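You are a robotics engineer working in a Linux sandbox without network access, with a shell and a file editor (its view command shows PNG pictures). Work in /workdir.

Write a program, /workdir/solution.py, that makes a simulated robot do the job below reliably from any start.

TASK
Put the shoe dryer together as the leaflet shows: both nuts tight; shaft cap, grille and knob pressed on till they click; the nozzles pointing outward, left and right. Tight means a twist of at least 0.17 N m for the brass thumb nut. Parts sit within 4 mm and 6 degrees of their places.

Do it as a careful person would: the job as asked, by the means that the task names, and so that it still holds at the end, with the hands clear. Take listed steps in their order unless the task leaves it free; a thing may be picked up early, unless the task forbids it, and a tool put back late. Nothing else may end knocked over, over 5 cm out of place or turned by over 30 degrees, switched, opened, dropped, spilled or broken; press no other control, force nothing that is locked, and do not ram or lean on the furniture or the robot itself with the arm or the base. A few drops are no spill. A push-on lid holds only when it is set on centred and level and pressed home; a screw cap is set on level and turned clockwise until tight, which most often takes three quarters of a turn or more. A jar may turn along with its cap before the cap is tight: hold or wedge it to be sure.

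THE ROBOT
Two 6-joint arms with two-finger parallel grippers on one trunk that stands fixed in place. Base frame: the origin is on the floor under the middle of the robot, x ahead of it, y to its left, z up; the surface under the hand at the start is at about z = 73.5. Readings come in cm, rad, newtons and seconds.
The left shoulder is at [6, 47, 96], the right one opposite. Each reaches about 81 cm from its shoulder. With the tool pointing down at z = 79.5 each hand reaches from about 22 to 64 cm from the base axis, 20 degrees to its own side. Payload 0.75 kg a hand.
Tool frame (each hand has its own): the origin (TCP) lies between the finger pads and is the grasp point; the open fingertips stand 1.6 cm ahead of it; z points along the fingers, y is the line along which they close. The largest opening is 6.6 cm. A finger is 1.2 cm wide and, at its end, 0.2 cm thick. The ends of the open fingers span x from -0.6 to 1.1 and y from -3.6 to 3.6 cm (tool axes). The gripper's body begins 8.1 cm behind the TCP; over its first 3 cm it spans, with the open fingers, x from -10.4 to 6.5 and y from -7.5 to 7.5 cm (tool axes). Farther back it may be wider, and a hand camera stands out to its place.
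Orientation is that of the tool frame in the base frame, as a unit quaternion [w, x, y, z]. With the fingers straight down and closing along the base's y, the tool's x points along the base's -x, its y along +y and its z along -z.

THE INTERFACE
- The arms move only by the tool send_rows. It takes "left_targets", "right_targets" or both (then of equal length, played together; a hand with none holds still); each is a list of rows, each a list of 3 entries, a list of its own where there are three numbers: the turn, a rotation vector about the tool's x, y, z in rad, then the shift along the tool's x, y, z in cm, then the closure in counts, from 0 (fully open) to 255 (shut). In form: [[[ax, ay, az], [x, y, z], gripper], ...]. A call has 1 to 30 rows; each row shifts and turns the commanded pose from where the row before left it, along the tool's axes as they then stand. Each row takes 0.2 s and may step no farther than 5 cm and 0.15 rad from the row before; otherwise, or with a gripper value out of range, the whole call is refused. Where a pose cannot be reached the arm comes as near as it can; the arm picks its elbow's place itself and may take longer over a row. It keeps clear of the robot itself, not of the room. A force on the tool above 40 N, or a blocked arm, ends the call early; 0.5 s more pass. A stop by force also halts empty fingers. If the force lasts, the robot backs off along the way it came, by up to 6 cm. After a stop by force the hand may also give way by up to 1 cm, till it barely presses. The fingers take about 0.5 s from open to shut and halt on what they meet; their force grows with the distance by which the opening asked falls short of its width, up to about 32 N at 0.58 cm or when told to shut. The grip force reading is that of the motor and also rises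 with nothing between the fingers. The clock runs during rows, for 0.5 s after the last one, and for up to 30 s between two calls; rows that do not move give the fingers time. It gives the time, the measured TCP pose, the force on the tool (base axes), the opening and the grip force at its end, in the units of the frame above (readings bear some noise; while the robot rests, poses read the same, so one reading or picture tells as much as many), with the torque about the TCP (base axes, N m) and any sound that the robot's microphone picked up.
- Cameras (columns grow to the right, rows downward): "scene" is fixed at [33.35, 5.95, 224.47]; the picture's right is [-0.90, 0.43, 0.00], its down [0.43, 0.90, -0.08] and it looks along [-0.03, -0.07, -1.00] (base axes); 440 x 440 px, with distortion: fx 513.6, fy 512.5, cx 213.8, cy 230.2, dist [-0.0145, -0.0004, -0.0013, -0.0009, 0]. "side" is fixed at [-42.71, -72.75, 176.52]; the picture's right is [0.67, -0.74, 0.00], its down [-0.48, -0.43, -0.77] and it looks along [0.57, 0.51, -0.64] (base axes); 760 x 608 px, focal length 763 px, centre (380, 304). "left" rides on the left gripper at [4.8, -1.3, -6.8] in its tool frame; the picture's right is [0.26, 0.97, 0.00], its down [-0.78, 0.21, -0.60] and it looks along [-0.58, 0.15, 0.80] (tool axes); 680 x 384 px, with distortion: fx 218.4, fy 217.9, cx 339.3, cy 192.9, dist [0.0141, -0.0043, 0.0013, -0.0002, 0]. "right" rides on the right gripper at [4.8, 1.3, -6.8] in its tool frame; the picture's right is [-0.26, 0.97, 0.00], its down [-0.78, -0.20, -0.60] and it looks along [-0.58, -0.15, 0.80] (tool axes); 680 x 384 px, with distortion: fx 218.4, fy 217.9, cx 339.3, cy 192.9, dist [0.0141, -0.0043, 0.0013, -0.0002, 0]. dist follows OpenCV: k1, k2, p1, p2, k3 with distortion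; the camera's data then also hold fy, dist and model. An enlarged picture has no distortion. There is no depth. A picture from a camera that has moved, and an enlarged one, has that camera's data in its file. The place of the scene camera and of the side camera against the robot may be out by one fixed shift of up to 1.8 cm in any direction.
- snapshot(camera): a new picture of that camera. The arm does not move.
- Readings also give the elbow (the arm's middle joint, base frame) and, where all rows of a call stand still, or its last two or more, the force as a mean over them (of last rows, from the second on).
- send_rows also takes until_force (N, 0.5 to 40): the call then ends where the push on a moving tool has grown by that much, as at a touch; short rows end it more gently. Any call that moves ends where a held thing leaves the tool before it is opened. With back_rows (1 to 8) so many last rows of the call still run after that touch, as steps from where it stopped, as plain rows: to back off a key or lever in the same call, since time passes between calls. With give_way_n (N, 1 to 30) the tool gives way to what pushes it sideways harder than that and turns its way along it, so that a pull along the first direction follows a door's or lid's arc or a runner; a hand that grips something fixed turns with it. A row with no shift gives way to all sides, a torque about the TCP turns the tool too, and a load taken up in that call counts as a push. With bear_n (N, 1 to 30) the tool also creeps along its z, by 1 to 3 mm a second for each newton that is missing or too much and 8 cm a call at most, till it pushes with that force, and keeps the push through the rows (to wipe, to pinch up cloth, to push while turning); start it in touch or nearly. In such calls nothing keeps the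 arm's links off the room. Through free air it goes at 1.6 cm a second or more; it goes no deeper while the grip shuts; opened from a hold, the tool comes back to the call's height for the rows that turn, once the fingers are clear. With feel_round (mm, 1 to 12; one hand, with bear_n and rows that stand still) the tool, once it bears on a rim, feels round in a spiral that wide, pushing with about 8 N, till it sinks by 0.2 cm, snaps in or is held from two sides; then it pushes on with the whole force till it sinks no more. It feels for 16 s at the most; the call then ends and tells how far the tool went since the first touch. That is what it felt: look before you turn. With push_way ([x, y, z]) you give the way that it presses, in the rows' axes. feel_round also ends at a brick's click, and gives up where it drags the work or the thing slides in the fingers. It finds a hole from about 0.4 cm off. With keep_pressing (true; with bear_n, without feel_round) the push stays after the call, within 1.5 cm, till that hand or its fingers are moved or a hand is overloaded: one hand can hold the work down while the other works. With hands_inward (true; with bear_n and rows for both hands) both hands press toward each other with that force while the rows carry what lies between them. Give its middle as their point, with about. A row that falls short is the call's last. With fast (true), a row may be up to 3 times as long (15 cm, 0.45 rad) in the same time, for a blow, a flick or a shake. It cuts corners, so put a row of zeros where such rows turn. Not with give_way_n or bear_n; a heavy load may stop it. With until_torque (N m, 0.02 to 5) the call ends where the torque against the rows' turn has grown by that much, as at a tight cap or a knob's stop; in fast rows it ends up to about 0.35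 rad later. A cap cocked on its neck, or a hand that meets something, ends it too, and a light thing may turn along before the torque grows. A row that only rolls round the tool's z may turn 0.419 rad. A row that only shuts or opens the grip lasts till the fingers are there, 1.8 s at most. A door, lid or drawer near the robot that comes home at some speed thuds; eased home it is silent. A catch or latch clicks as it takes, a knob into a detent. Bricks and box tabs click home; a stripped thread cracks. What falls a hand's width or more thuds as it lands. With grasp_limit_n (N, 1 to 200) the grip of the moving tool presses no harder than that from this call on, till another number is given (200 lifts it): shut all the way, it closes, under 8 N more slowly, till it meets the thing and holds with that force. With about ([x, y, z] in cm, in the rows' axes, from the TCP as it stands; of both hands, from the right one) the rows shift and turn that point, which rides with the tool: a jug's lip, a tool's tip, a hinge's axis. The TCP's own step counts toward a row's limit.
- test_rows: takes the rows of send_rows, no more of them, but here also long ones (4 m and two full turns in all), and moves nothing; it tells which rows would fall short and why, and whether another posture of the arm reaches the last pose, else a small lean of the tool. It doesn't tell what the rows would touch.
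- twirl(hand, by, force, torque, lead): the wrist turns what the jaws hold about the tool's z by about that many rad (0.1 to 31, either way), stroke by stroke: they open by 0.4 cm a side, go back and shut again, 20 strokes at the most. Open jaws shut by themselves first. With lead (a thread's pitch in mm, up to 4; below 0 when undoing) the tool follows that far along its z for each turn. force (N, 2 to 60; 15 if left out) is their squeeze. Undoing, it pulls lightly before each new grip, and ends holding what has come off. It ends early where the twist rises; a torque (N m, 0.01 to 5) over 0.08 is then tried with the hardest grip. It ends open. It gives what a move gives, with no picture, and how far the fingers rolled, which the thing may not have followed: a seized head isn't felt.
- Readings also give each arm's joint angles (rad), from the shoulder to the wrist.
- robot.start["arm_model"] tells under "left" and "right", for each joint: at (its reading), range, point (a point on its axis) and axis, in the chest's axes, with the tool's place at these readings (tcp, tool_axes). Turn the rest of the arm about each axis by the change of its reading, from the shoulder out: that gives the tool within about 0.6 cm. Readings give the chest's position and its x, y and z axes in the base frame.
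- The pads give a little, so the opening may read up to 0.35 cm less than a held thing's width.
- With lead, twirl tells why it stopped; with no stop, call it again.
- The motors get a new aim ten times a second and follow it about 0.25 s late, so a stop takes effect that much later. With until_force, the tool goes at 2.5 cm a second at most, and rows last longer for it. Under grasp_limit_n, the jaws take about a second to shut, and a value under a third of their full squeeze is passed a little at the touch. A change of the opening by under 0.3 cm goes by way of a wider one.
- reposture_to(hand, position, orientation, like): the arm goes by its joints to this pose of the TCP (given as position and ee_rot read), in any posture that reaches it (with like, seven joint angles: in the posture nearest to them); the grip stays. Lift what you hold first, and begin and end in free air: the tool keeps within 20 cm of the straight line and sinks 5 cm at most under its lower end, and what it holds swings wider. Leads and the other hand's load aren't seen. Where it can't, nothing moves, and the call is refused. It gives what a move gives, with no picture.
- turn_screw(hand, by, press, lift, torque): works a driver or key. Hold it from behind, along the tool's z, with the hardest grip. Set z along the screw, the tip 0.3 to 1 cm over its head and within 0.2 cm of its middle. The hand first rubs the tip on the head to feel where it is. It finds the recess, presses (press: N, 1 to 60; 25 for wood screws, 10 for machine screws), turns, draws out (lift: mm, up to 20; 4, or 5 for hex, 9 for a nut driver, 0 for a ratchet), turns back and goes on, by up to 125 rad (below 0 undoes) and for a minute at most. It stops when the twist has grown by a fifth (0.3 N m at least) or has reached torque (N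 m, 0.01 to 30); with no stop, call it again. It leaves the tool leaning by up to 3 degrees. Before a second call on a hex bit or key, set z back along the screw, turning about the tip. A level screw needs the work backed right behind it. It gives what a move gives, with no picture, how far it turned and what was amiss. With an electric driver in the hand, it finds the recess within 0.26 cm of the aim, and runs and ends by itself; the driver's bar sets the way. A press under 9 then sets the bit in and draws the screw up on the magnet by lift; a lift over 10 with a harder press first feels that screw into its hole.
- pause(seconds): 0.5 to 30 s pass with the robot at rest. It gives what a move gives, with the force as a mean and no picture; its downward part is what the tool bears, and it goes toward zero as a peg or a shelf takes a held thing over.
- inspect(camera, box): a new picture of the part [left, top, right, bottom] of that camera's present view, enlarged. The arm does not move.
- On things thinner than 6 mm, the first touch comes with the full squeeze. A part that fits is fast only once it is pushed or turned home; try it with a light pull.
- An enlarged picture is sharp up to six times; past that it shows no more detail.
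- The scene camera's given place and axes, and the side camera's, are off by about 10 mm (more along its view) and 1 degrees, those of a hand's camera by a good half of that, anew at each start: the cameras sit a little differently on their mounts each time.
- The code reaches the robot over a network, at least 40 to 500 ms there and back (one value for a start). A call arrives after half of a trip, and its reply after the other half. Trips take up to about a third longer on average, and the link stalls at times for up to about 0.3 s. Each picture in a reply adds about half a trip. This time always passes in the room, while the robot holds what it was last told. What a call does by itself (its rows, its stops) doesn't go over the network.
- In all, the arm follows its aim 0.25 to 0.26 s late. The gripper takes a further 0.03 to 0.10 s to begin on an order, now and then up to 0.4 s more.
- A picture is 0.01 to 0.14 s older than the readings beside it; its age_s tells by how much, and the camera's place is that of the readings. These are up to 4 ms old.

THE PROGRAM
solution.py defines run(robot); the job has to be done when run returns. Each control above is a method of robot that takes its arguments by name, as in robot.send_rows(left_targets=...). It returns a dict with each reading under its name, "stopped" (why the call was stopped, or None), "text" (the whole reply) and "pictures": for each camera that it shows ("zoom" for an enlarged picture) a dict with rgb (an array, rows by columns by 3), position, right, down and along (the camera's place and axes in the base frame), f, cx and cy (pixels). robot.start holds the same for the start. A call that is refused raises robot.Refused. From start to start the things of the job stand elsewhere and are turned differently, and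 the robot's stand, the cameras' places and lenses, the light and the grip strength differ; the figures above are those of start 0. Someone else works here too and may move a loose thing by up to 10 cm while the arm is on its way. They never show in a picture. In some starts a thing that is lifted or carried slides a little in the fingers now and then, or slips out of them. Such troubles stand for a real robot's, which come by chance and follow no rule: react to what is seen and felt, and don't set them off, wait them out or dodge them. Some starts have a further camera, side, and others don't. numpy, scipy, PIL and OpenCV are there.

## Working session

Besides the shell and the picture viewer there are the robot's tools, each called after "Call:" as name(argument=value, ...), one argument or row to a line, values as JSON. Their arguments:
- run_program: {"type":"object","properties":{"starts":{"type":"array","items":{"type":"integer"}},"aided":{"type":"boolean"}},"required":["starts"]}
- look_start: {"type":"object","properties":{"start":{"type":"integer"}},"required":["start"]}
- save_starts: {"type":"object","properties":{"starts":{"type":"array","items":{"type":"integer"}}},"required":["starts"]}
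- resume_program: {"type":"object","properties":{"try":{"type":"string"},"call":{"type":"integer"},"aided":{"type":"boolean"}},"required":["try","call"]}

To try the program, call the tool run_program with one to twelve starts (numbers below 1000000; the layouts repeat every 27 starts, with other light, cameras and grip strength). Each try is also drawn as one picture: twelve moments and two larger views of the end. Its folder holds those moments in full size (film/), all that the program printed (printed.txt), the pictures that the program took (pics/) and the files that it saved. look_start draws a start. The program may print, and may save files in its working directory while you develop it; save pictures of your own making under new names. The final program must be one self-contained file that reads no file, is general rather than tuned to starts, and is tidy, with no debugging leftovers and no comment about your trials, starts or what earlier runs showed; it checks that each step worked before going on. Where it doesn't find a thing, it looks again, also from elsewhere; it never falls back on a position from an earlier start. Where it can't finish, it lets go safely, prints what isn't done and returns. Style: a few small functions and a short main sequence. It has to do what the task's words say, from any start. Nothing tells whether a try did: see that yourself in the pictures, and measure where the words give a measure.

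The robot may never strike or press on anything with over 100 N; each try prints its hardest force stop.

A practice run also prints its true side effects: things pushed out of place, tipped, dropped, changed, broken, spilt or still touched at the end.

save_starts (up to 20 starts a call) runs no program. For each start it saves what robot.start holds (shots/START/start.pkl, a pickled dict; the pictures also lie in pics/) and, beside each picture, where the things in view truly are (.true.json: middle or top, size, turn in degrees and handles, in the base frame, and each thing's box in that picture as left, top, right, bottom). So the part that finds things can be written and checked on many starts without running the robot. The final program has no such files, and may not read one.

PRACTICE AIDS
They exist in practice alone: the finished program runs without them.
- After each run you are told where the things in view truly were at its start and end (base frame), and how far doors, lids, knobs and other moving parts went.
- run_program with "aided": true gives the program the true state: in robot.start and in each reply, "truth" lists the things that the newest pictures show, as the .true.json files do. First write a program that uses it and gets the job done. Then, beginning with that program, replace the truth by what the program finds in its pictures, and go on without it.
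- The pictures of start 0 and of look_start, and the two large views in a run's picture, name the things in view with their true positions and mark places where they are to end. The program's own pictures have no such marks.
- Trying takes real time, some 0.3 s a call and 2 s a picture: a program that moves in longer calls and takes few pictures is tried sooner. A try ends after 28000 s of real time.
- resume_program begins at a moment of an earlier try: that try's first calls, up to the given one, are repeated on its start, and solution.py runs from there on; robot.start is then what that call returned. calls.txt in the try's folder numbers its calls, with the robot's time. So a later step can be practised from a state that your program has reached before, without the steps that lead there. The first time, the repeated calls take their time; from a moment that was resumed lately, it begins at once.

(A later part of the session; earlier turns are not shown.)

```bash
cd /workdir && sed ':a;N;$!ba;s/\n     \[o/ [o/g' runs/041_start1012/log.txt | grep -n -m1 -B22 -A26 "nut is not in the fingers" | cut -c1-170; grep -n "found nut" runs/041_start1012/log.txt | awk '{print $4,$5,$6,$7}' | head -50 | tr '\n' ';'; cat mm.py
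```

```text
27-  found filter 0.53 [31.94 41.72 74.1 ] 1.0
28-  found filter 0.5 [31.78 46.13 74.1 ] 1.0
29-  found pot 0.6 [26.89 29.45 73.5 ] 1.0
30-  found pot 0.57 [25.13 56.02 73.5 ] 1.0
31-  found fan 0.83 [30.44 16.27 73.5 ] 1.0
32-  found nut 0.76 [32.68  9.39 73.5 ] 1.0
33-  found nut 0.76 [27.72  2.6  73.5 ] 1.0
34-  found knob 0.65 [ 65.4  -24.88  73.5 ] 1.0
35-  found cap 0.8 [55.22 -9.59 73.5 ] 1.0
36-  found rack 0.53 [ 43.72 -20.87  73.5 ] 1.0 [o005] c38
37-== saved survey call 38
38-SITE [44.5   7.24 73.7 ] [32.5   7.24 73.7 ]
39-MOVE nut right False 3.2 [27.45  2.48 75.45] [ 0. -0. -1.] [ 37.7 -46.9  73.5]
40-  travel right [27.45  2.48 79.66] risk 1.2 35
41-  track nut 0.57 144 0.57 [ 0.17 -0.16  0.06] [0.03 0.07 0.01] [o006] c41
42-  face 0.71 0.13 1.0
43-  track nut 0.5 145 0.5 [-0.01  0.02 -0.16] [ 0.04  0.08 -0.01] [o007] c43
44-  face 0.64 0.12 1.0
45-   ease 1.32 left 0.15 [-1.9 -3.8  0.6] None
46-  at pick [0.08 0.1  0.08]
47-  hold 0.63 145 2.4 [-0.1  -0.    0.01 -0.48  0.99  0.01] [o008] c49
48-  travel right [ 37.63 -46.9   78.55] risk 2.0 60
49:Trouble: the nut is not in the fingers
50-  travel right [29.04 -0.66 97.5 ] risk 1.1 33 [o009] c54
51-  travel right [ 24. -66. 106.] risk 1.1 32
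52-  housing 0.68 900 [0. 0. 0.] [ 0.01 -0.   -0.01] [o010] c65
53-  found lid 0.64 [47.25 40.49 73.51] 1.0 [o011] c65
54-MOVE fan left False 5.9 [30.82 16.27 75.4 ] [ 0. -0. -1.] [32.9 34.7 73.5]
55-  travel left [30.82 16.27 80.3 ] risk 1.1 31
56-  track fan 0.61 280 0.61 [-0.05 -0.   -0.01] [-0.09  0.21  0.  ] [o012] c68
57-  track fan 0.63 275 0.63 [ 0.06  0.04 -0.08] [ 0.09 -0.28  0.05] [o013] c70
58-   ease 1.32 left 0.22 [-0.3  0.6  2. ] None
59-   ease 0.22 left 0.1 [-2.   2.1  0.4] None
60-  at pick [-0.   -0.07 -0.08]
61-  hold 0.64 264 5.28 [ 0.02 -0.06  0.05 -0.03 -0.06  0.  ] [o014] c77
62-  travel left [32.85 34.3  78.37] risk 1.0 29
63-  hold 0.74 264 5.28 [ 0.03 -0.01 -0.01  0.12  0.43 -0.  ] [o015] c79
64-   lower [-0.   -0.    0.88] [1.1 0.1 1.9]
65-   lower [-0.06  0.02  0.5 ] [ 1.1 -0.2  0.8]
66-   lower [-0.08  0.02  0.35] [ 1.2 -0.4  1.6]
67-   lower [-0.16  0.02  0.09] [0.3 0.1 1.4]
68-   lower [-0.13  0.01  0.03] [-2.5  1.3  7. ]
69-   lower [-0.09  0.01  0.02] [-3.2  2.5 13.5]
70-  track fan 0.79 276 0.79 [-0.05 -0.13 -0.04] [-0.38  0.08 -0.52] [o016] c89
71-MOVE nut left False 7.2 [32.73  9.35 75.53] [ 0.21 -0.15 -0.97] [32.9 53.9 73.5]
72-  travel left [32.01  9.88 79.88] risk 0.8 23
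73-  track nut 0.71 145 0.71 [ 0.07  0.28 -0.06] [-0.09  0.37 -0.04] [o017] c91
74-  face 0.94 0.08 1.0
75-  track nut 0.67 145 0.67 [ 0.    0.01 -0.01] [-0.09  0.28  0.19] [o018] c93
0.76 [32.68 9.39 73.5;0.76 [27.72 2.6 73.5;0.59 [74.76 34.9 74.69];0.45 [71.1 31.99 74.69];0.56 [74.65 34.85 74.69];0.49 [29.98 66.92 73.9;0.51 [29.59 60.97 73.9;0.46 [29.45 67.09 73.9;0.59 [74.56 34.97 74.69];0.51 [24.4 5.55 74.69];0.56 [74.7 34.82 74.69];0.5 [29.57 60.88 73.9;0.59 [74.72 35.01 74.69];0.51 [29.6 60.92 73.9;0.61 [21.15 4.53 74.69];0.58 [74.64 34.84 74.69];0.5 [29.5 60.93 73.9;0.6 [74.66 34.9 74.69];0.51 [29.49 60.91 73.9;0.5 [24.38 5.42 74.69];0.61 [74.49 34.99 74.69];0.52 [29.44 60.88 73.9;0.61 [74.63 34.93 74.69];0.5 [29.54 60.99 73.9;0.6 [74.22 35.1 74.69];0.52 [70.56 23.32 74.69];0.5 [30.4 60.85 73.9;import sys,cv2,numpy as np
# mm.py W COLS run:n,n,n run:n,n ... -> v/a.png (all tiles cropped/padded to 16:9)
W,C=int(sys.argv[1]),int(sys.argv[2]); H=W*385//680; ims=[]
for a in sys.argv[3:]:
    r,ns=a.split(':')
    for n in ns.split(','):
        im=cv2.imread('runs/%s/o/%03d.jpg'%(r,int(n))); k=min(W/im.shape[1],H/im.shape[0]); im=cv2.resize(im,None,fx=k,fy=k,interpolation=cv2.INTER_AREA)
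        t=np.zeros((H,W,3),'u1'); t[:min(H,im.shape[0]),:min(W,im.shape[1])]=im[:H,:W]; cv2.putText(t,r.split('start')[1]+':'+n,(2,16),0,.6,(0,255,255),2); ims.append(t)
while len(ims)%C: ims.append(ims[0]*0)
cv2.imwrite('v/a.png',np.vstack([np.hstack(ims[i:i+C]) for i in range(0,len(ims),C)]))
```

```bash
cd /workdir && rm -f v/a.png; sed -n 50,54p runs/041_start1012/calls.txt | cut -c1-600; python - <<'E'
import cv2,numpy as np
a=cv2.imread('runs/041_start1012/o/005.jpg'); b=cv2.imread('runs/041_start1012/o/011.jpg'); print(a.shape,b.shape)
cv2.imwrite('v/a.png',np.hstack([cv2.resize(a,(900,900*a.shape[0]//a.shape[1]),interpolation=cv2.INTER_AREA),cv2.resize(b,(900,900*a.shape[0]//a.shape[1]),interpolation=cv2.INTER_AREA)]))
E
ls runs/041_start1012; ls runs/041_start1012/film; ls runs/041_start1012/pics | wc -l
```

```text
50 117.3 s send_rows
51 118.8 s send_rows
52 125.9 s send_rows
53 127.5 s send_rows
54 127.9 s inspect
(1320, 1320, 3) (1320, 1320, 3)
calls.txt
film
film.png
log.txt
o
over0.pkl
over1.pkl
over2.pkl
pics
printed.txt
solution.py
st_survey.pkl
00_0s.png
01_62s.png
02_154s.png
03_248s.png
04_396s.png
05_608s.png
06_943s.png
07_1176s.png
08_1452s.png
09_1795s.png
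10_2212s.png
11_2651s.png
1056
```

View /workdir/v/a.png

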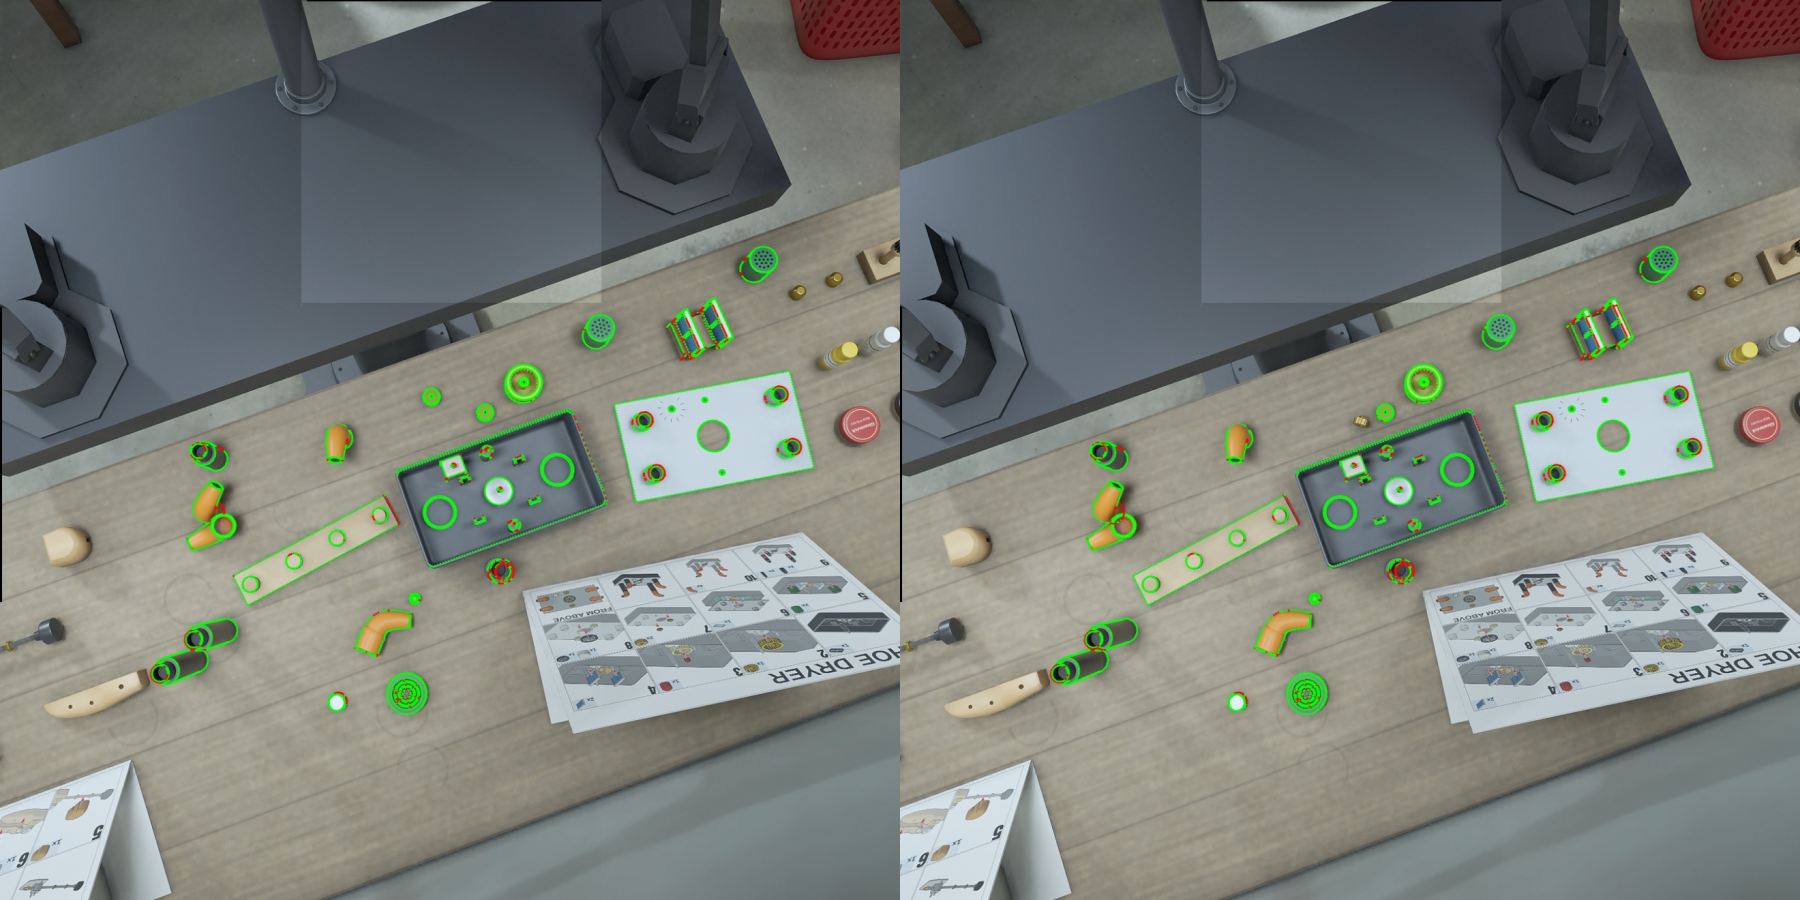

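```bash
cd /workdir && rm -f v/a.png; python mm.py 800 2 041_start1012:9,191,192,179; cat src/f_find.py | sed -n 1,232p
```

```text
# ---------------------------------------------------------------- finding things

TINTS = {  # hue, saturation and brightness, measured against the table's wood
    "orange": ((-74, -48), (0.65, 9), (-9, 9)),
    "yellow": ((-100, -73), (0.52, 9), (-9, 9)),
    "red": ((-46, -15), (0.42, 9), (-9, 9)),
    "green": ((-195, -150), (0.1, 9), (-9, 9)),
    "blue": ((-250, -210), (0.15, 9), (-9, 9)),
    "white": ((-270, 90), (0, 0.24), (0.15, 9)),
    "glare": ((-270, 90), (0, 0.6), (0.45, 9)),
    "grey": ((-270, 90), (0, 0.2), (-9, 0.2)),
    "dusky": ((-270, 90), (0, 0.3), (-9, -0.2)),
    "black": ((-270, 90), (0, 0.45), (-9, -0.75)),
    "beech": ((-75, -50), (0.375, 0.62), (-0.15, 9)),
}

Kind = collections.namedtuple("Kind", "count tints yaws foot least")
KINDS = {
    "housing": Kind(1, "grey black", range(0, 180, 6), FEET, 0.22),
    "lid": Kind(1, "white", range(0, 180, 6), 0, 0.17),
    "grille": Kind(1, "grey black", [0], 0, 0.43),
    "long tube": Kind(2, "grey dusky black", [0], 0, 0.35),
    "nozzle": Kind(4, "orange", range(0, 360, 24), 0, 0.2),
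    "short tube": Kind(2, "grey dusky black", [0], 0, 0.38),
    "filter": Kind(2, "blue white", range(0, 180, 15), 0.6, 0.4),
    "pot": Kind(2, "green white", [0], 0, 0.27),
    "fan": Kind(1, "yellow", [0], 0, 0.35),
    "nut": Kind(2, "yellow white glare", [0], 0, 0.4),
    "knob": Kind(1, "white", [0], 0, 0.3),
    "cap": Kind(1, "red", [0], 0, 0.42),
    "rack": Kind(1, "beech", range(0, 180, 6), 0, 0.17),
}
FALLEN = {  # which of its own directions points down when a thing does not stand
    "nozzle": [(0.05, 0.977, 0.207), (0.05, -0.977, 0.207), (-0.4, 0, 0.92)],
    "long tube": [(1, 0, 0)], "short tube": [(1, 0, 0)], "pot": [(1, 0, 0)], "cap": [(1, 0, 0)], "knob": [(1, 0, 0)],
    "nut": [(0.72, 0, -0.695), (1, 0, 0), (0.001, 0, 1)],
    "lid": [(0, 0.42, -0.91), (0, -0.42, -0.91), (0.28, 0, -0.96), (-0.28, 0, -0.96)],
}
SMALL = ("nut", "cap", "knob")
ANY_WAY = [(math.sin(a) * math.cos(b), math.sin(a) * math.sin(b), -math.cos(a))
           for a, count in ((0.3, 6), (1.2, 10), (1.65, 12), (2.1, 10), (2.6, 6)) for b in np.arange(count) * 2 * math.pi / count]
BENCH = (17.5, 81), (-72, 66)


def table_grid(spacing, x=BENCH[0], y=BENCH[1], z=TABLE):
    return np.stack(np.meshgrid(np.arange(*x, spacing), np.arange(*y, spacing), [z], indexing="ij"), -1)[:, :, 0]


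class Survey(View):
    """A wide view that is searched by colour and shape."""

    def __init__(self, picture, camera, blockers=()):
        super().__init__(picture, camera, blockers)
        self.open = np.ones(self.rgb.shape[:2], np.uint8)
        self.backdrop = np.zeros(self.open.shape, bool)
        self.claim(self.blockers)
        light = np.log(cv2.GaussianBlur(self.rgb.astype(np.float32), (0, 0), 0.8) + 8)
        grid = table_grid(1.5, (26, 66)).reshape(-1, 3)
        seen = self.sample(light, self.pixels(grid[self.free(grid)])[None])[0]
        warmth = seen[:, 0] - seen[:, 2]
        red, green, blue = cv2.split(light - np.median(seen[warmth >= np.quantile(warmth, 0.35)], 0).astype(np.float32))
        a, b = red - green + 0.17, blue - (red + green) / 2 - 0.3
        self.strange = np.hypot(a - 0.17, b + 0.3)
        colour = cv2.merge([(np.degrees(np.arctan2(b, a)) + 270) % 360 - 270, np.hypot(a, b), (red + green + blue) / 3])
        self.masks = {name: cv2.inRange(colour, *zip(*ranges)) // 255 for name, ranges in TINTS.items()}
        self.edge, self.level, self.least, self.ghosts, self.strays = BENCH[0][0], 0.0, 0.0, [], ()

    def claim(self, hulls):
        """Keep later searches off these solids."""
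        for hull in hulls:
            if self.local(hull.corners)[:, 2].min() > 0.5:
                cv2.fillConvexPoly(self.open, cv2.convexHull(self.pixels(hull.corners).round().astype(np.int32)), 0)

    def paint(self, tints):
        mask = functools.reduce(cv2.max, [self.masks[name] for name in tints.split()])
        return (mask * self.open * ~self.backdrop).astype(np.float32)

    def belies(self, thing):
        """Whether much of a thing's place is in sight and has another colour."""
        other = self.open - self.paint(KINDS[thing.kind].tints)
        return self.sample(other, self.pixels(carry(thing.T, thing.shape.body))[None]).mean() > 0.3

    def from_above(self, image, grid):
        return self.sample(image, self.pixels(grid)) * self.inside(grid)

    def table_edge(self):
        """How near to the robot the table's wood comes."""
        grid = table_grid(0.5, (15, 40), (-50, 50))
        strange = np.quantile(self.sample(self.strange, self.pixels(grid)), 0.3, axis=1)
        return grid[np.argmax(strange < 0.06), 0, 0]

    def claim_backdrop(self):
        """Keep later searches off the wall, the leaflet and other broad things."""
        scale = self.f / (self.eye[2] - TABLE)
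        other = cv2.morphologyEx((self.strange > 0.15).astype(np.uint8), cv2.MORPH_OPEN, np.ones((3, 3)))
        other = cv2.morphologyEx(other, cv2.MORPH_CLOSE, np.ones((round(scale),) * 2)) * self.open
        core = cv2.distanceTransform(other, cv2.DIST_L2, 3) > 4.5 * scale
        self.backdrop = (cv2.distanceTransform((~core).astype(np.uint8), cv2.DIST_L2, 3) < 7 * scale) & (other > 0)

    def blobs(self, paint, radius, z, near, count):
        """Places at the height z where patches of paint of about this radius lie, but not the strip of floor along the table."""
        grid = table_grid(0.4, z=z)
        top = self.from_above(paint, grid) * (grid[..., 0] > self.edge - 1)
        top -= cv2.morphologyEx(top, cv2.MORPH_OPEN, np.ones((1, 25))) * (grid[..., 0] < self.edge + 4)
        size = radius / 0.4
        blob = cv2.GaussianBlur(top, (0, 0), 0.45 * size) - 0.9 * cv2.GaussianBlur(top, (0, 0), 1.1 * size)
        blob *= np.interp(abs(grid[..., 1]), (46, 54), (1, 0.6 if radius < 1.3 else 0.9))
        if near is not None:
            blob *= norm(grid[..., :2] - near[0][:2], axis=2) < near[1]
        least = max(0.03, 0.12 * blob.max())
        while count and blob.max() > least:
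            row, column = np.unravel_index(blob.argmax(), blob.shape)
            cv2.circle(blob, (int(column), int(row)), int(5 + 0.6 * size), 0, -1)
            count -= 1
            yield grid[row, column]

    def search(self, kind, downs, near):
        """Likely fits of this kind of thing, resting in these ways; near is a place and a distance."""
        shape, paint, guesses = SHAPES[kind], self.paint(KINDS[kind].tints), []
        girth = np.ptp(shape.corners, axis=0).prod() ** (1 / 3) / 2 * (1.5 if shape.radius > 10 else 1)
        spare = 2 if shape.radius > 10 else 7 if kind == "nozzle" else 18
        reach, propped = 1.5 + (0.8 if "tube" in kind else 0.45) * shape.radius, downs is ANY_WAY
        for down in downs:
            rest = resting(kind, tipped(down), self.level or None)
            middle = carry(rest, shape.middle)
            for place in self.blobs(paint, girth, middle[2], near, 4 if propped else 3 * KINDS[kind].count + spare):
                found = []
                for yaw in KINDS[kind].yaws if down[2] == -1 or kind == "lid" else range(0, 360, 24):
                    T = flat(*place, yaw * DEG) @ pose(-middle) @ rest
                    found += [(score, self.grounded(kind, S, T)) for score, S
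                              in self.best_shifts(shape, T, reach, 2, paint)]
                guesses += distinct(found, 3)
        guesses = distinct(guesses, 60 if propped else 5 * KINDS[kind].count + spare - 2)
        slips = {"rack": (0, -7.1, 7.1), "filter": (0, -2, 2)}.get(kind, [0])
        fits = [refine(shape, [self], T, T, self.unsure(kind, T)) for _, S in guesses for x in slips for T in [S @ flat(x, 0, 0)]]
        for fit in fits:
            fit.score *= 0.8 if propped else 1
        return [self.facing(kind, fit) for fit in fits] if kind in ("housing", "lid") else fits

    def unsure(self, kind, T):
        if self.level:
            return doubt((3, 3, 1), (10, 10, 30))
        if kind == "nozzle":
            return doubt((3, 3, 0.3), (3, 3, 30) if T[2, 2] > 0.99 else (8, 8, 30))
        return doubt((3, 3, 0.02), (0.05, 0.05, 10))

    def facing(self, kind, fit):
        """Of a fit and its half turn, the one on which the timer's side is right."""
        ways = [fit.T, fit.T @ flat(0, 0, 0, math.pi)]
        T = max(ways, key=lambda T: refine(MARKS[kind], [self], T, T, doubt(0.05, 0.1), (3, 2)).score)
        return refine(SHAPES[kind], [self], T, T, self.unsure(kind, T), (3, 2))

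    def grounded(self, kind, seen, rest):
        """The attitude rest, moved level to where the pose seen lies in the picture."""
        middle = carry(rest, SHAPES[kind].middle)
        return shifted(rest, self.on_level(self.pixels(carry(seen, SHAPES[kind].middle)), middle[2]) - middle)

    def merit(self, kind, fit, paint):
        share = self.sample(paint, self.pixels(carry(fit.T, SHAPES[kind].body))[None]).mean()
        if kind == "rack":
            share = 0.5 + 0.2 * share
        elif kind in ("nut", "knob") and fit.T[2, 2] > 0.9:
            hole = refine(MARKS["nut"], [self], fit.T, fit.T, doubt(0.08, 0.1), (3, 2)).score
            share = min(share, 0.35 + 0.6 * (hole if kind == "nut" else 1 - hole))
        elif kind == "long tube":
            short = locate(SHAPES["short tube"], [self], fit.T, self.unsure(kind, fit.T), 1.5, 1).score
            end_on = np.interp(angle_between(self.eye - fit.T[:3, 3], fit.T[:3, 2]), (0.04, 0.14), (0.47, 1))
            share *= min(end_on, np.interp(short - fit.score, (0.04, 0.12), (1, 0.5)))
        return fit.score * min(1, share / 0.7) * min(1, fit.count / 45) * self.trust(kind, fit.T)

    def trust(self, kind, T):
        """Less for a find that a closer look has belied, or that lies far aside, among other jobs' things.
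        From afar the top of a bottle looks like a small part, so there must be bare wood round one."""
        shape, aside = SHAPES[kind], abs(T[1, 3])
        belied = sum(ghost.kind == kind and norm(ghost.T[:3, 3] - T[:3, 3]) < 1.5 for ghost in self.ghosts)
        trust, far = 0.75 ** belied * (1 - 0.002 * aside), self.local(T[:3, 3])[2]
        if far < 60 or kind not in SMALL + ("pot",):
            return trust
        outline = cv2.convexHull(self.pixels(carry(T, shape.corners)).astype(np.float32))[None, :, 0]
        around = outline + unit(outline - self.pixels(carry(T, shape.middle))) * 0.6 * self.f / far
        joined = np.mean((self.sample(self.strange, around) > 0.11) * self.sample(self.open, around))
        return trust * (1 - 0.8 * joined) * (aside < 50 or kind == "pot")

    def take(self, kind, count, near=None):
        """Up to count poses of this kind of thing, standing or else fallen; they are claimed.
        Much looks like a small part on its side, so that is looked for only if one has gone astray."""
        fits = self.search(kind, [-UP] + FALLEN["nozzle"] * (kind == "nozzle"), near)
        found = self.choose(kind, count, fits, 0.47 if kind == "nozzle" else KINDS[kind].least)
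        if len(found) < count and kind in FALLEN and (kind not in SMALL or kind in self.strays):
            fits += self.search(kind, ANY_WAY if kind == "nozzle" else FALLEN[kind], near)
            wary = 0.05 * min(3, sum(ghost.kind == kind for ghost in self.ghosts))
            found += self.choose(kind, count - len(found), fits, KINDS[kind].least + wary)
        return found

    def choose(self, kind, count, fits, least):
        found = []
        while fits and len(found) < count:
            paint = self.paint(KINDS[kind].tints)
            merits = [self.merit(kind, fit, paint) for fit in fits]
            if max(merits) < max(least, self.least):
                break
            found.append(fits[np.argmax(merits)].T)
            print("  found", kind, round(max(merits), 2), found[-1][:3, 3], round(found[-1][2, 2], 2))  #dbg
            hulls = [hull.moved(found[-1]) for hull in SHAPES[kind].hulls]
            self.claim(hulls)
            self.blockers += hulls
        return found

    def clutter(self, grid):
        """Over a grid on the table: guessed heights of what is not known, and where the wood is bare."""
        cell = grid[1, 0, 0] - grid[0, 0, 0]
        seen = cv2.erode(self.from_above(self.open, grid), np.ones((round(1.4 / cell),) * 2))
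        seen &= grid[..., 0] > self.edge + 1
        other = (self.from_above(self.strange, grid) > 0.13) * seen
        other = cv2.morphologyEx(other, cv2.MORPH_OPEN, np.ones((round(0.8 / cell),) * 2))
        depth = cell * cv2.distanceTransform(cv2.morphologyEx(other, cv2.MORPH_CLOSE, np.ones((7, 7))), cv2.DIST_L2, 3)
        broad = self.from_above(self.backdrop.astype(np.uint8), grid) * seen
        heights = np.where(broad, 4 * cv2.dilate(depth, np.ones((round(4 / cell),) * 2)), 4 * depth).clip(0, 32)
        return (TABLE - 0.1 + heights).astype(np.float32), self.inside(grid) & (grid[..., 0] > self.edge + 1)


def tipped(down):
    """The attitude in which this direction of a thing points down."""
    return pose(axes=between(np.array(down), -UP))


def resting(kind, T, foot=None):
    """T, raised or lowered till the thing stands on the table."""
    foot = -0.2 if kind == "nozzle" and T[2, 2] < 0.5 else KINDS[kind].foot if foot is None else foot
    return shifted(T, UP * (TABLE + foot - carry(T, SHAPES[kind].corners)[:, 2].min()))
```

View /workdir/v/a.png

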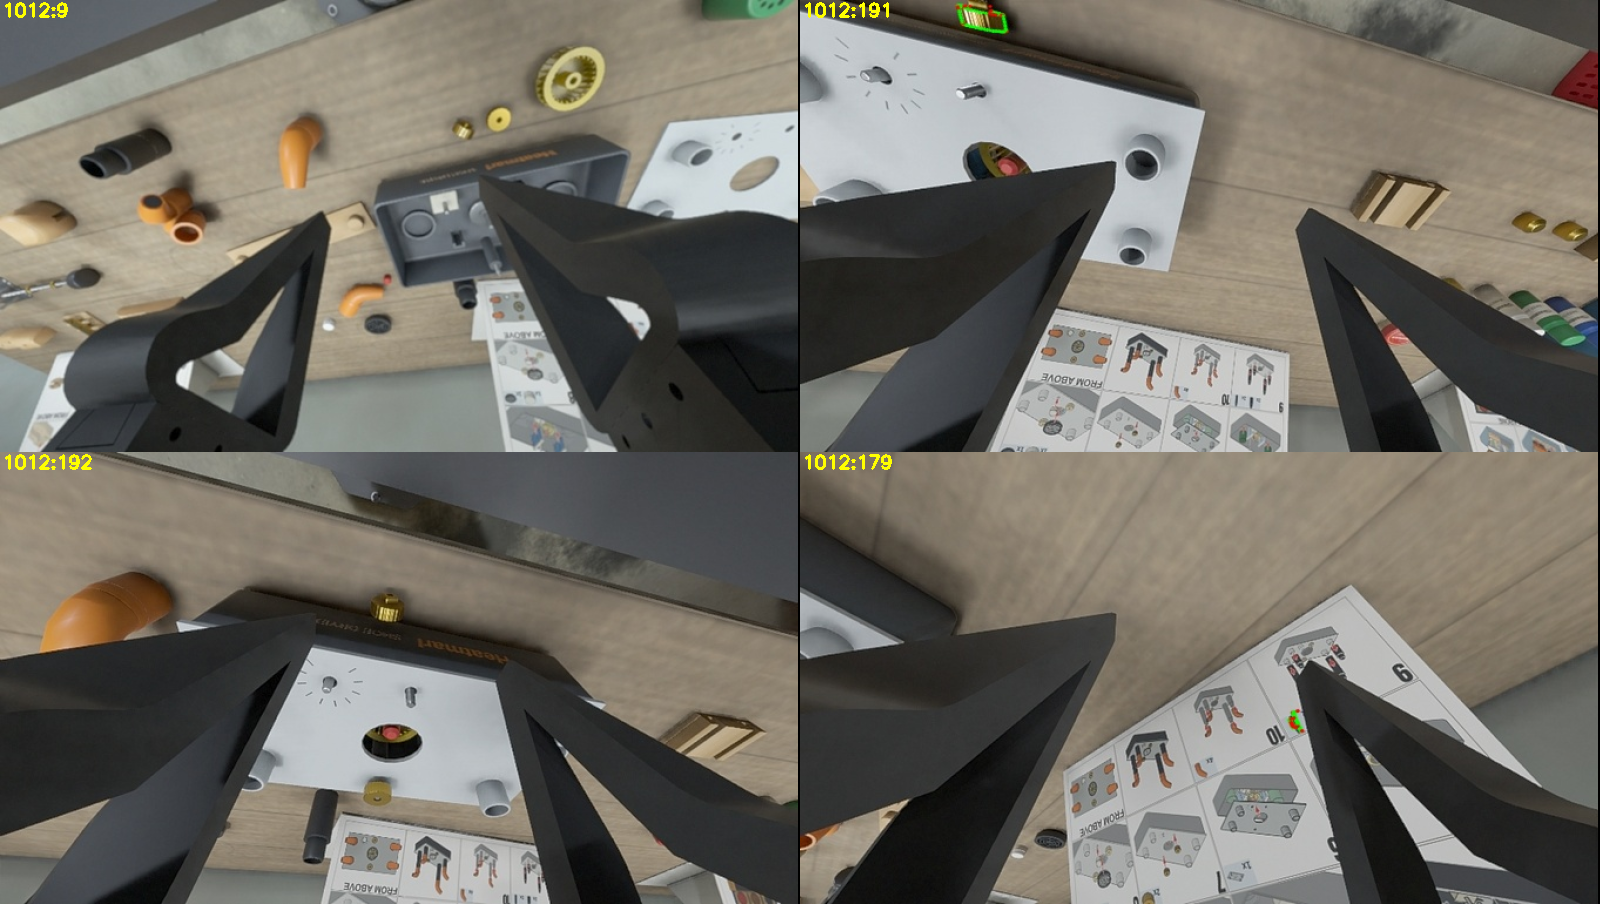

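```bash
cd /workdir && cat dev.py; cat t83.py | head -40; grep -n "def audit" -A16 exp/*.py | cut -c1-200; grep -n "def restore" -A14 exp/common.py | cut -c1-200; ls runs/041_start1012/pics | sed -n '40,46p'; grep -n "nut" src/b_models.py
```

```text
import sys,pickle,glob,time,os
sys.path.insert(0,'/workdir')
from mont import mont
PAR={}
def P(n,v): return PAR.setdefault(n,v)
for f in sorted(glob.glob('/workdir/src/[a-y]_*.py')): exec(compile(open(f).read(),f,'exec'))
np.set_printoptions(precision=2,suppress=True,linewidth=200)
def quat(q): return Rotation.from_quat([q[1],q[2],q[3],q[0]]).as_matrix()
def campose(p):
    u,_,v=np.linalg.svd(np.c_[p['right'],p['down'],p['along']]); return pose(p['position'],u@v)
def load(f): return pickle.load(open(f,'rb'))
def overlay(view,shape,T,col=(0,255,0),im=None,gamma=0.7):
    if im is None: im=(255*(view.rgb[:,:,::-1]/255.)**gamma).astype('u1').copy()
    rows=view.visible(shape,T,3000)
    if len(rows):
        _,at,n=view.project(rows,T); d,s=view.nearest_edges(at,n,rows[:,6],3)
        for a,dd,ss in zip(at,d,s): cv2.circle(im,tuple(np.round(a*4).astype(int)),3,col if abs(dd)<1.5 and ss>.25 else (0,0,255),-1,cv2.LINE_AA,2)
    return im
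def merge(tiles,k=3):
    f=tiles[0]['f']; n=440*k
    cx=max(t['cx'] for t in tiles); cy=max(t['cy'] for t in tiles); rgb=np.zeros((n,n,3),'u1')
    for t in tiles:
        s=f/t['f']; M=np.array([[s,0,cx-s*t['cx']],[0,s,cy-s*t['cy']]])
        cv2.warpAffine(t['rgb'],M,(n,n),rgb,cv2.INTER_LINEAR,cv2.BORDER_TRANSPARENT)
    return dict(tiles[0],rgb=rgb,f=f,cx=cx,cy=cy)
import json
def pic(f):
    p=json.load(open(f[:-4]+'.json')); p={k:(np.array(v) if isinstance(v,list) else v) for k,v in p.items()}; p['rgb']=cv2.imread(f)[:,:,::-1]; return p
def survey(s): return load(glob.glob(f'/workdir/runs/*_start{s}/survey.pkl')[0])
NAMES={'dryer housing':'housing','dryer lid':'lid','yellow fan wheel':'fan','red shaft cap':'cap','blue filter':'filter','green charcoal pot':'pot','long air tube':'long tube','short air tube':'short tube','orange nozzle':'nozzle'}
def truths(tr):
    out={}
    for t in tr:
        if t['name'] not in NAMES: continue
        k=NAMES[t['name']]; T=flat(*t['centre'][:2],t['foot_top_z'][0],t.get('yaw',0)*DEG)
        if k=='nozzle' and t.get('tilt',0)<5: T=T@pose((-1.4,0,0))
        out[(k,)+tuple(np.round(t['centre'],0))]=(k,T,t)
    return list(out.values())
def scene_view(s):
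    d=survey(s); m=merge(d['tiles']); V=View(m,campose(m)); tr=truths(d['truth'])
    H=[T for k,T,t in tr if k=='housing'][0]
    f=locate(SHAPES['housing'],[V],H,doubt([5,5,.01],[.01,.01,3]),6)
    return d,m,View(m,H@inv(f.T)@V.camera),tr
def rectify(V,T,x,y,k=20,grid=True):
    xs,ys=np.meshgrid(np.arange(-x,x,1/k),np.arange(y,-y,-1/k))
    at=V.pixels(carry(T,np.stack([xs,ys,0*xs],-1))).astype('f4')
    im=cv2.remap(V.rgb,at[...,0],at[...,1],cv2.INTER_CUBIC)[:,:,::-1].copy()
    if grid:
        for a in range(-x,x+1):
            for b in range(-y,y+1): cv2.circle(im,(int((a+x)*k),int((y-b)*k)),2 if a%5==0 and b%5==0 else 0,(0,255,0),-1)
    return im
def bench_of(s):
    th,g,tb,am,cp=load(f'/workdir/v/things{s}.pkl'); st={'arm_model':am,'chest position':cp}
    B=Bench({a:Chain(st,a) for a in SIDES}); B.things=[Thing(*t) for t in th]; B.ground,B.table=g,tb; return B
def draw_bench(B,marks=()):
    top=B.terrain().levels[0]; im=cv2.applyColorMap((np.sqrt((top-TABLE).clip(0,30)/30)*255).astype('u1'),cv2.COLORMAP_JET); im[~B.table]//=2
    for T in marks: cv2.polylines(im,[Terrain.cells(carry(T,[(13.5,7.5,0),(-13.5,7.5,0),(-13.5,-7.5,0),(13.5,-7.5,0)]))[:,::-1].astype('i4')],True,(255,255,255))
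    return im[::-1,::-1][40:440,100:850].copy()
_TH={}
def raw(d,n):
    """the picture behind overlay n of run dir d"""
    small=lambda im: cv2.resize(cv2.cvtColor(im,cv2.COLOR_BGR2GRAY),(32,18),interpolation=cv2.INTER_AREA).astype('f4')
    if d not in _TH: _TH[d]=[(f,small((255*(cv2.imread(f)/255.)**.7).astype('u1'))) for f in sorted(glob.glob(d+'/pics/*zoom.png'))]
    o=small(cv2.imread(f'{d}/o/{n:03d}.jpg')); return min(_TH[d],key=lambda t:abs(t[1]-o).mean())[0]
def show(*a): pass
exec(open("dev.py").read())
exec(open('exp/common.py').read())
import io,contextlib
cv2.setNumThreads(1)
class R:
    start=None; Refused=Exception
def show(*a): pass
def audit(c,v): pass
fs={f.split('start')[1].split('/')[0]:f for f in sorted(glob.glob('runs/03[2-9]*/over0.pkl')) if os.path.exists(f.replace('over0','st_survey'))}
for s,f in list(fs.items())[int(sys.argv[1])::2]:
    d=load(f); tr=truths(d['truth'])
    try: cell=restore(R(),f.replace('over0','st_survey'))
    except Exception as e: print(s,'norestore',e); continue
    b=cell.bench; b.things=[b.housing]
    def mosaic(r,n): return d['pic']
    with contextlib.redirect_stdout(io.StringIO()): cell.take_stock()
    bad=[(k,np.round(t['centre'][:2]).tolist()) for k,T,t in tr if min([norm((x.middle()-t['centre'])[:2]) for x in b.all(k)],default=99)>(1.5 if k!='nozzle' else 3.5)]
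    print(s,'L%d'%(int(s)%27),cell.edge,bad,[k for k in KINDS if b.missing(k)],flush=True)
exp/common.py:7:def audit(cell,view):
exp/common.py-8-    n=cell.robot.n; tr={(t['name'],)+tuple(np.round(t['centre'])):t for k in range(n-9,n+1) for t in TRUTH.get(k,[])}
exp/common.py-9-    for t in tr.values():
exp/common.py-10-        k=NAMES.get(t['name']); c=np.array(t['centre'])
exp/common.py-11-        if k:
exp/common.py-12-            d=min([norm((x.middle()-c)[:2]) for x in cell.bench.all(k)],default=99)
exp/common.py-13-            if d>(1.2 if k!='nozzle' else 1.8 if t.get('tilt',0)<5 else 3.5): print('  AUDIT',k,c,t.get('tilt',0),round(d,1))
exp/common.py-14-    if AUDITS[0]<3: pickle.dump(dict(pic=view.dump,camera=view.camera,truth=list(tr.values()),start={k:v for k,v in cell.robot.start.items() if k!='pictures'}),open('over%d.pkl'%AUDIT
exp/common.py-15-    AUDITS[0]+=1; show(view,*[(t.shape,t.T) for t in cell.bench.things])
exp/common.py-16-def show(view,*fits):
exp/common.py-17-    im=(255*(view.rgb[:,:,::-1]/255.)**0.7).astype('u1').copy()
exp/common.py-18-    for shape,T in fits:
exp/common.py-19-        rows=view.visible(shape,T,3000)
exp/common.py-20-        if len(rows):
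exp/common.py-21-            _,at,n=view.project(rows,T); d,s=view.nearest_edges(at,n,rows[:,6],3)
exp/common.py-22-            for a,dd,ss in zip(at,d,s): cv2.circle(im,tuple(np.round(a*4).astype(int)),3,(0,255,0) if abs(dd)<1.5 and ss>.25 else (0,0,255),-1,cv2.LINE_AA,2)
exp/common.py-23-    os.makedirs('o',exist_ok=True); cv2.imwrite('o/%03d.jpg'%SHOWN[0],im); print('     [o%03d] c%d'%(SHOWN[0],CALLS[0])); SHOWN[0]+=1
42:def restore(robot,f):
43-    import gzip; st=pickle.load(gzip.open(f)); robot=Counted(robot,st['n']); robot.start=st['start']; cell=Cell(robot); b=cell.bench; slots=[s for v in SLOTS.values() for s in v]
44-    cell.calibration.state,cell.calibration.cover=st['cal']; cell.busy,b.ground,b.table=st['busy'],st['ground'],st['table']
45-    for k,T,i in st['things']: b.things.append(Thing(k,T)); b.things[-1].slot=slots[i[0]] if i else None
46-    for s,(lag,cl,ld,held,reply) in st['arms'].items():
47-        a=cell.arms[s]; a.lag,a.closure,a.load,a.held=lag,cl,None if ld is None else b.things[ld],held; a.note(reply)
48-        if 'stiction' in st: a.stiction=st['stiction'][s]
49-    return cell
50-def logged(f):
51-    def run(robot):
52-        sys.stdout=open('log.txt','w',buffering=1)
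53-        try: f(robot)
54-        except Exception:
55-            import traceback; traceback.print_exc(file=sys.stdout)
56-        finally: sys.stdout.close(); sys.stdout=sys.__stdout__
033_zoom.png
035_zoom.json
035_zoom.png
039_zoom.json
039_zoom.png
040_zoom.json
040_zoom.png
13:         "lid": circle(0.435, 0.4, -1).at((*TIMER, 0)), "nut": circle(0.32, 1.56, -1, 30),
101:    "nut": (rod(1.19, 0.66, 1.56, 0, 0.1) + circle(1.19, 0.66, 0, 50) + circle(1.17, 1.56, 0, 70) + MARKS["nut"]
```

```bash
cd /workdir && sed -n 99,108p src/b_models.py; sed -n 1,211p src/c_track.py | grep -v "^$" | sed -n 20,200p
```

```text
    "filter": filter_shape(),
    "pot": rod(2.0, 0, 4.0) + circle(1.99, 0.05) + bead(circle(1.8, 3.97), 0.2) + Shape(hulls=rod(1.85, 4, 4.2).hulls),
    "nut": (rod(1.19, 0.66, 1.56, 0, 0.1) + circle(1.19, 0.66, 0, 50) + circle(1.17, 1.56, 0, 70) + MARKS["nut"]
            + rod(0.55, 0, 0.66) + circle(0.55, 0, 0, 30) + circle(0.32, 0, -1, 30)),
    "grille": grille_shape(),
    "knob": rod(1.2, 0, 1.35, 0, 0.1) + circle(1.19, 0, 0, 50) + circle(1.14, 1.46, 1, 70),
    "long tube": tube_shape(14.2),
    "short tube": tube_shape(8.2),
    "nozzle": nozzle_shape(),
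    "rack": block(12.6, 2.4, 0, 0.8, 1, 0.4) + (rod(1.1, 0.8, 2.0) + circle(1.1, 2.0)).at(*at_height(PEGS, 0)),
        return self.camera[:3, 3] + rays * (z - self.camera[2, 3]) / np.minimum(rays[..., 2:], -0.05)
class View(Lens):
    """An undistorted picture, its camera's pose and the solids that block it."""
    def __init__(self, picture, camera, blockers=()):
        super().__init__(picture, camera)
        self.rgb, self.blockers, self.maps = np.ascontiguousarray(picture["rgb"]), list(blockers), {}
        light = cv2.GaussianBlur(np.log(self.rgb.astype(np.float32) + 20), (0, 0), 0.9)
        gx, gy = (cv2.Sobel(light, -1, a, 1 - a, scale=1 / 8) for a in (1, 0))
        mean = np.full((1, 3), 1 / 3)
        self.tensor = cv2.merge([cv2.transform(g, mean) for g in (gx * gx, gx * gy, gy * gy)])
        self.slope = cv2.merge([cv2.transform(g, mean) for g in (gx, gy)])
        self.faint = max(0.018, 3.0 * math.sqrt(np.median(self.tensor[::4, ::4, 0])))
    def free(self, points):
        seen = self.inside(points)
        if seen.any():
            aim = unit(points[seen].mean(0) - self.eye)
            spread = math.acos(min(1, (unit(points[seen] - self.eye) @ aim).min()))
            for hull in self.blockers:
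                way = hull.middle - self.eye
                far = math.sqrt(way @ way)
                if far < hull.radius or math.acos(min(1, way @ aim / far)) < spread + math.asin(hull.radius / far):
                    seen[seen] = ~hull.hides(points[seen], self.eye)
        return seen
    def visible(self, shape, T, most=1200):
        """The contour samples of the shape at T (in its own frame) that this view shows."""
        eye = carry(inv(T), self.camera[:3, 3])
        rows = shape.contours(eye)
        rows = rows[self.free(carry(T, rows[:, :3]))]
        rows = rows[abs((unit(rows[:, :3] - eye) * rows[:, 3:6]).sum(1)) < 0.996]
        rows = rows[np.linspace(0, len(rows) - 1, min(len(rows), most)).astype(int)]
        for hull in shape.hulls:
            rows = rows[~hull.hides(rows[:, :3], eye)]
        return rows
    def project(self, rows, T):
        points = carry(T, rows[:, :3])
        at = self.pixels(points)
        along = unit(self.pixels(points + 0.01 * rows[:, 3:6] @ T[:3, :3].T) - at)
        return points, at, np.c_[-along[:, 1], along[:, 0]]
    def sample(self, image, at):
        at = at.astype(np.float32)
        return cv2.remap(image, at[..., 0], at[..., 1], cv2.INTER_LINEAR)
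    def contrast(self, tensor, nx, ny):
        """Edge contrast across the normal (nx, ny), less that along it."""
        across = nx * nx * tensor[..., 0] + 2 * nx * ny * tensor[..., 1] + ny * ny * tensor[..., 2]
        along = tensor[..., 0] + tensor[..., 2] - across
        return np.sqrt(np.maximum(across - 3 * along, 0))
    def nearest_edges(self, at, normals, shades, reach):
        """Per sample: the signed distance to the likeliest edge, and its strength."""
        steps = np.arange(-reach - 1, reach + 2)
        spots = at[:, None] + steps[:, None] * normals[:, None]
        along = 1.5 * np.c_[normals[:, 1], -normals[:, 0]][:, None]
        tensor = sum(self.sample(self.tensor, spots + k * along) for k in (-1, 0, 1)) / 3
        c = self.contrast(tensor, normals[:, :1], normals[:, 1:])
        left, mid, right = c[:, :-2], c[:, 1:-1], c[:, 2:]
        rise = (self.sample(self.slope, spots[:, 1:-1]) * normals[:, None]).sum(2) * shades[:, None]
        strength = (mid / (mid + 0.5 * self.faint)) ** 2 * ((mid > left) & (mid >= right) & (rise <= 0))
        best = np.arange(len(at)), (strength * np.exp(-(steps[1:-1] / (1.3 * reach)) ** 2)).argmax(1)
        fine = 0.5 * (left - right)[best] / np.minimum((left - 2 * mid + right)[best], -1e-9)
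        return steps[1:-1][best[1]] + np.clip(fine, -0.5, 0.5), strength[best]
    def edge_maps(self, cell):
        """Coarse, padded maps of edge strength for eight directions."""
        if cell not in self.maps:
            maps = []
            for a in np.arange(8) * math.pi / 8:
                c = self.contrast(self.tensor, math.cos(a), math.sin(a))
                c = cv2.dilate(c * c / (c * c + 2 * self.faint ** 2), np.ones((cell + 1, cell + 1)))
                maps.append(np.pad(cv2.GaussianBlur(c[cell // 2::cell, cell // 2::cell], (0, 0), 0.6), PAD))
            self.maps[cell] = maps
        return self.maps[cell]
    def best_shifts(self, shape, T, reach, count, paint=None):
        """Scores and poses, shifted across the view by up to reach cm, where the edges
        match best; with a paint mask, also where the body lies on that paint."""
        rows = self.visible(shape, T, 160)
        if len(rows) < 12:
            return []
        points, at, normals = self.project(rows, T)
        scale = self.f / self.local(points)[:, 2].mean()
        cell = int(np.clip(math.sqrt(reach * scale) / 2, 2, 8))
        n = min(math.ceil(reach * scale / cell), PAD - 2)
        maps, bins = self.edge_maps(cell), direction_bins(normals)
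        corners = (at // cell).astype(int) + PAD - n
        score = sum(maps[b][v:v + 2 * n + 1, u:u + 2 * n + 1] for b, (u, v) in zip(bins, corners)) / len(at)
        if paint is not None:
            grid = cell * np.stack(np.meshgrid(*[np.arange(-n, n + 1)] * 2), -1).reshape(-1, 2)
            body = self.sample(paint, self.pixels(carry(T, shape.body))[:, None] + grid)
            score *= body.mean(0).reshape(score.shape) ** 0.5
        peaks = np.argwhere(score == cv2.dilate(score, np.ones((5, 5))))
        peaks = peaks[np.argsort(-score[tuple(peaks.T)])[:count]]
        middle = points.mean(0)
        aims = middle + (peaks[:, ::-1] - n) @ self.camera[:3, :2].T * cell / scale
        return [(score[tuple(p)], pose(self.eye, between(middle - self.eye, aim - self.eye)) @ pose(-self.eye) @ T)
                for p, aim in zip(peaks, aims)]
    def best_slides(self, shape, T, steps, yaws):
        """Scores and poses, moved by these steps along x, y and z and turned, where the edges match best."""
        rows, maps, found = self.visible(shape, T, 120), np.array(self.edge_maps(6)), []
        shifts = np.stack(np.meshgrid(*steps), -1).reshape(-1, 3)
        for yaw in yaws if len(rows) > 12 else []:
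            S = T @ flat(0, 0, 0, yaw)
            points, _, normals = self.project(rows, S)
            at = np.clip(self.pixels(points + shifts[:, None]) // 6, -1, self.size // 6 + 1).astype(int) + PAD
            score = maps[direction_bins(normals), at[..., 1], at[..., 0]].mean(1)
            found += [(score[k], shifted(S, shifts[k])) for k in np.argsort(-score)[:12]]
        return found
def direction_bins(normals):
    return np.round(np.arctan2(normals[:, 1], normals[:, 0]) * 8 / math.pi).astype(int) % 8
def distinct(guesses, count):
    """The best of these scored poses, without near repeats."""
    kept = []
    for score, T in sorted(guesses, key=lambda guess: -guess[0]):
        if len(kept) < count and all(norm(T[:3, 3] - S[:3, 3]) > 0.6 or norm(T[:3, :3] - S[:3, :3]) > 0.3 for _, S in kept):
            kept.append((score, T))
    return kept
class Fit:
    """A fitted pose, the share of its edges that were found, and its covariance about the middle."""
    def __init__(self, T, score=0.0, count=0, cover=np.eye(6) * 99, middle=(0, 0, 0)):
        self.T, self.score, self.count, self.cover, self.middle = T, score, count, cover, middle
        self.spread = np.sqrt(np.diag(cover))
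def doubt(shift, tilt, axes=np.eye(3)):
    """Information matrix for a pose known to shift (cm) and tilt (degrees) along axes."""
    sigma = np.r_[np.broadcast_to(shift, 3), np.broadcast_to(tilt, 3) * DEG]
    frame = np.kron(np.eye(2), axes)
    return frame @ np.diag(sigma ** -2.0) @ frame.T
def edge_equations(view, rows, T, pivot, reach):
    points, at, normals = view.project(rows, T)
    miss, strength = view.nearest_edges(at, normals, rows[:, 6], reach)
    p = view.local(points)
    pull = np.c_[normals, -(normals * p[:, :2]).sum(1) / p[:, 2]] * (view.f / p[:, 2:]) @ view.camera[:3, :3].T
    return np.c_[pull, cross(points - pivot, pull)], miss, strength, view.f / p[:, 2]
def refine(shape, views, T, prior, information, reaches=(9, 6, 4, 3, 2, 2)):
    """Move T till the shape's edges lie on those of the views."""
    middle = shape.middle
    for k, reach in enumerate(reaches):
        if k % 2 == 0:
            seen = [(v, rows) for v in views for rows in [v.visible(shape, T)] if len(rows) > 5]
        if not seen:
            return Fit(T)
        pivot = carry(T, middle)
        parts = [edge_equations(v, rows, T, pivot, reach) for v, rows in seen]
        J, miss, strength, scale = (np.concatenate(p) for p in zip(*parts))
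        noise = np.hypot(0.6, 0.012 * scale)
        drift, step = offset(T, prior, middle), np.zeros(6)
        for width in (0.6 * reach, 0.35 * reach, 0.2 * reach):
            weight = strength / (1 + ((miss - J @ step) / np.hypot(width, noise)) ** 2) ** 2
            weight *= 0.15 / (noise ** 2 + 0.01 * reach ** 2)
            H = J.T @ (J * weight[:, None]) + information
            step = np.linalg.solve(H, J.T @ (weight * miss) - information @ drift)
        T = nudged(T, step, pivot)
    score = np.mean(strength * np.exp(-0.5 * ((miss - J @ step) / (1.6 * noise)) ** 2))
    return Fit(T, score, len(miss), inv(H), middle)
def locate(shape, views, prior, information, reach=0.0, tries=3):
    """The best fit within about reach cm of the prior pose."""
    starts = [prior] + ([T for _, T in views[0].best_shifts(shape, prior, reach, tries)] if reach else [])
    fits = [refine(shape, views, T, prior, information) for T in starts]
    most = max(f.count for f in fits)
    return max(fits, key=lambda f: f.score * min(1, f.count / (0.6 * most + 1)))
```

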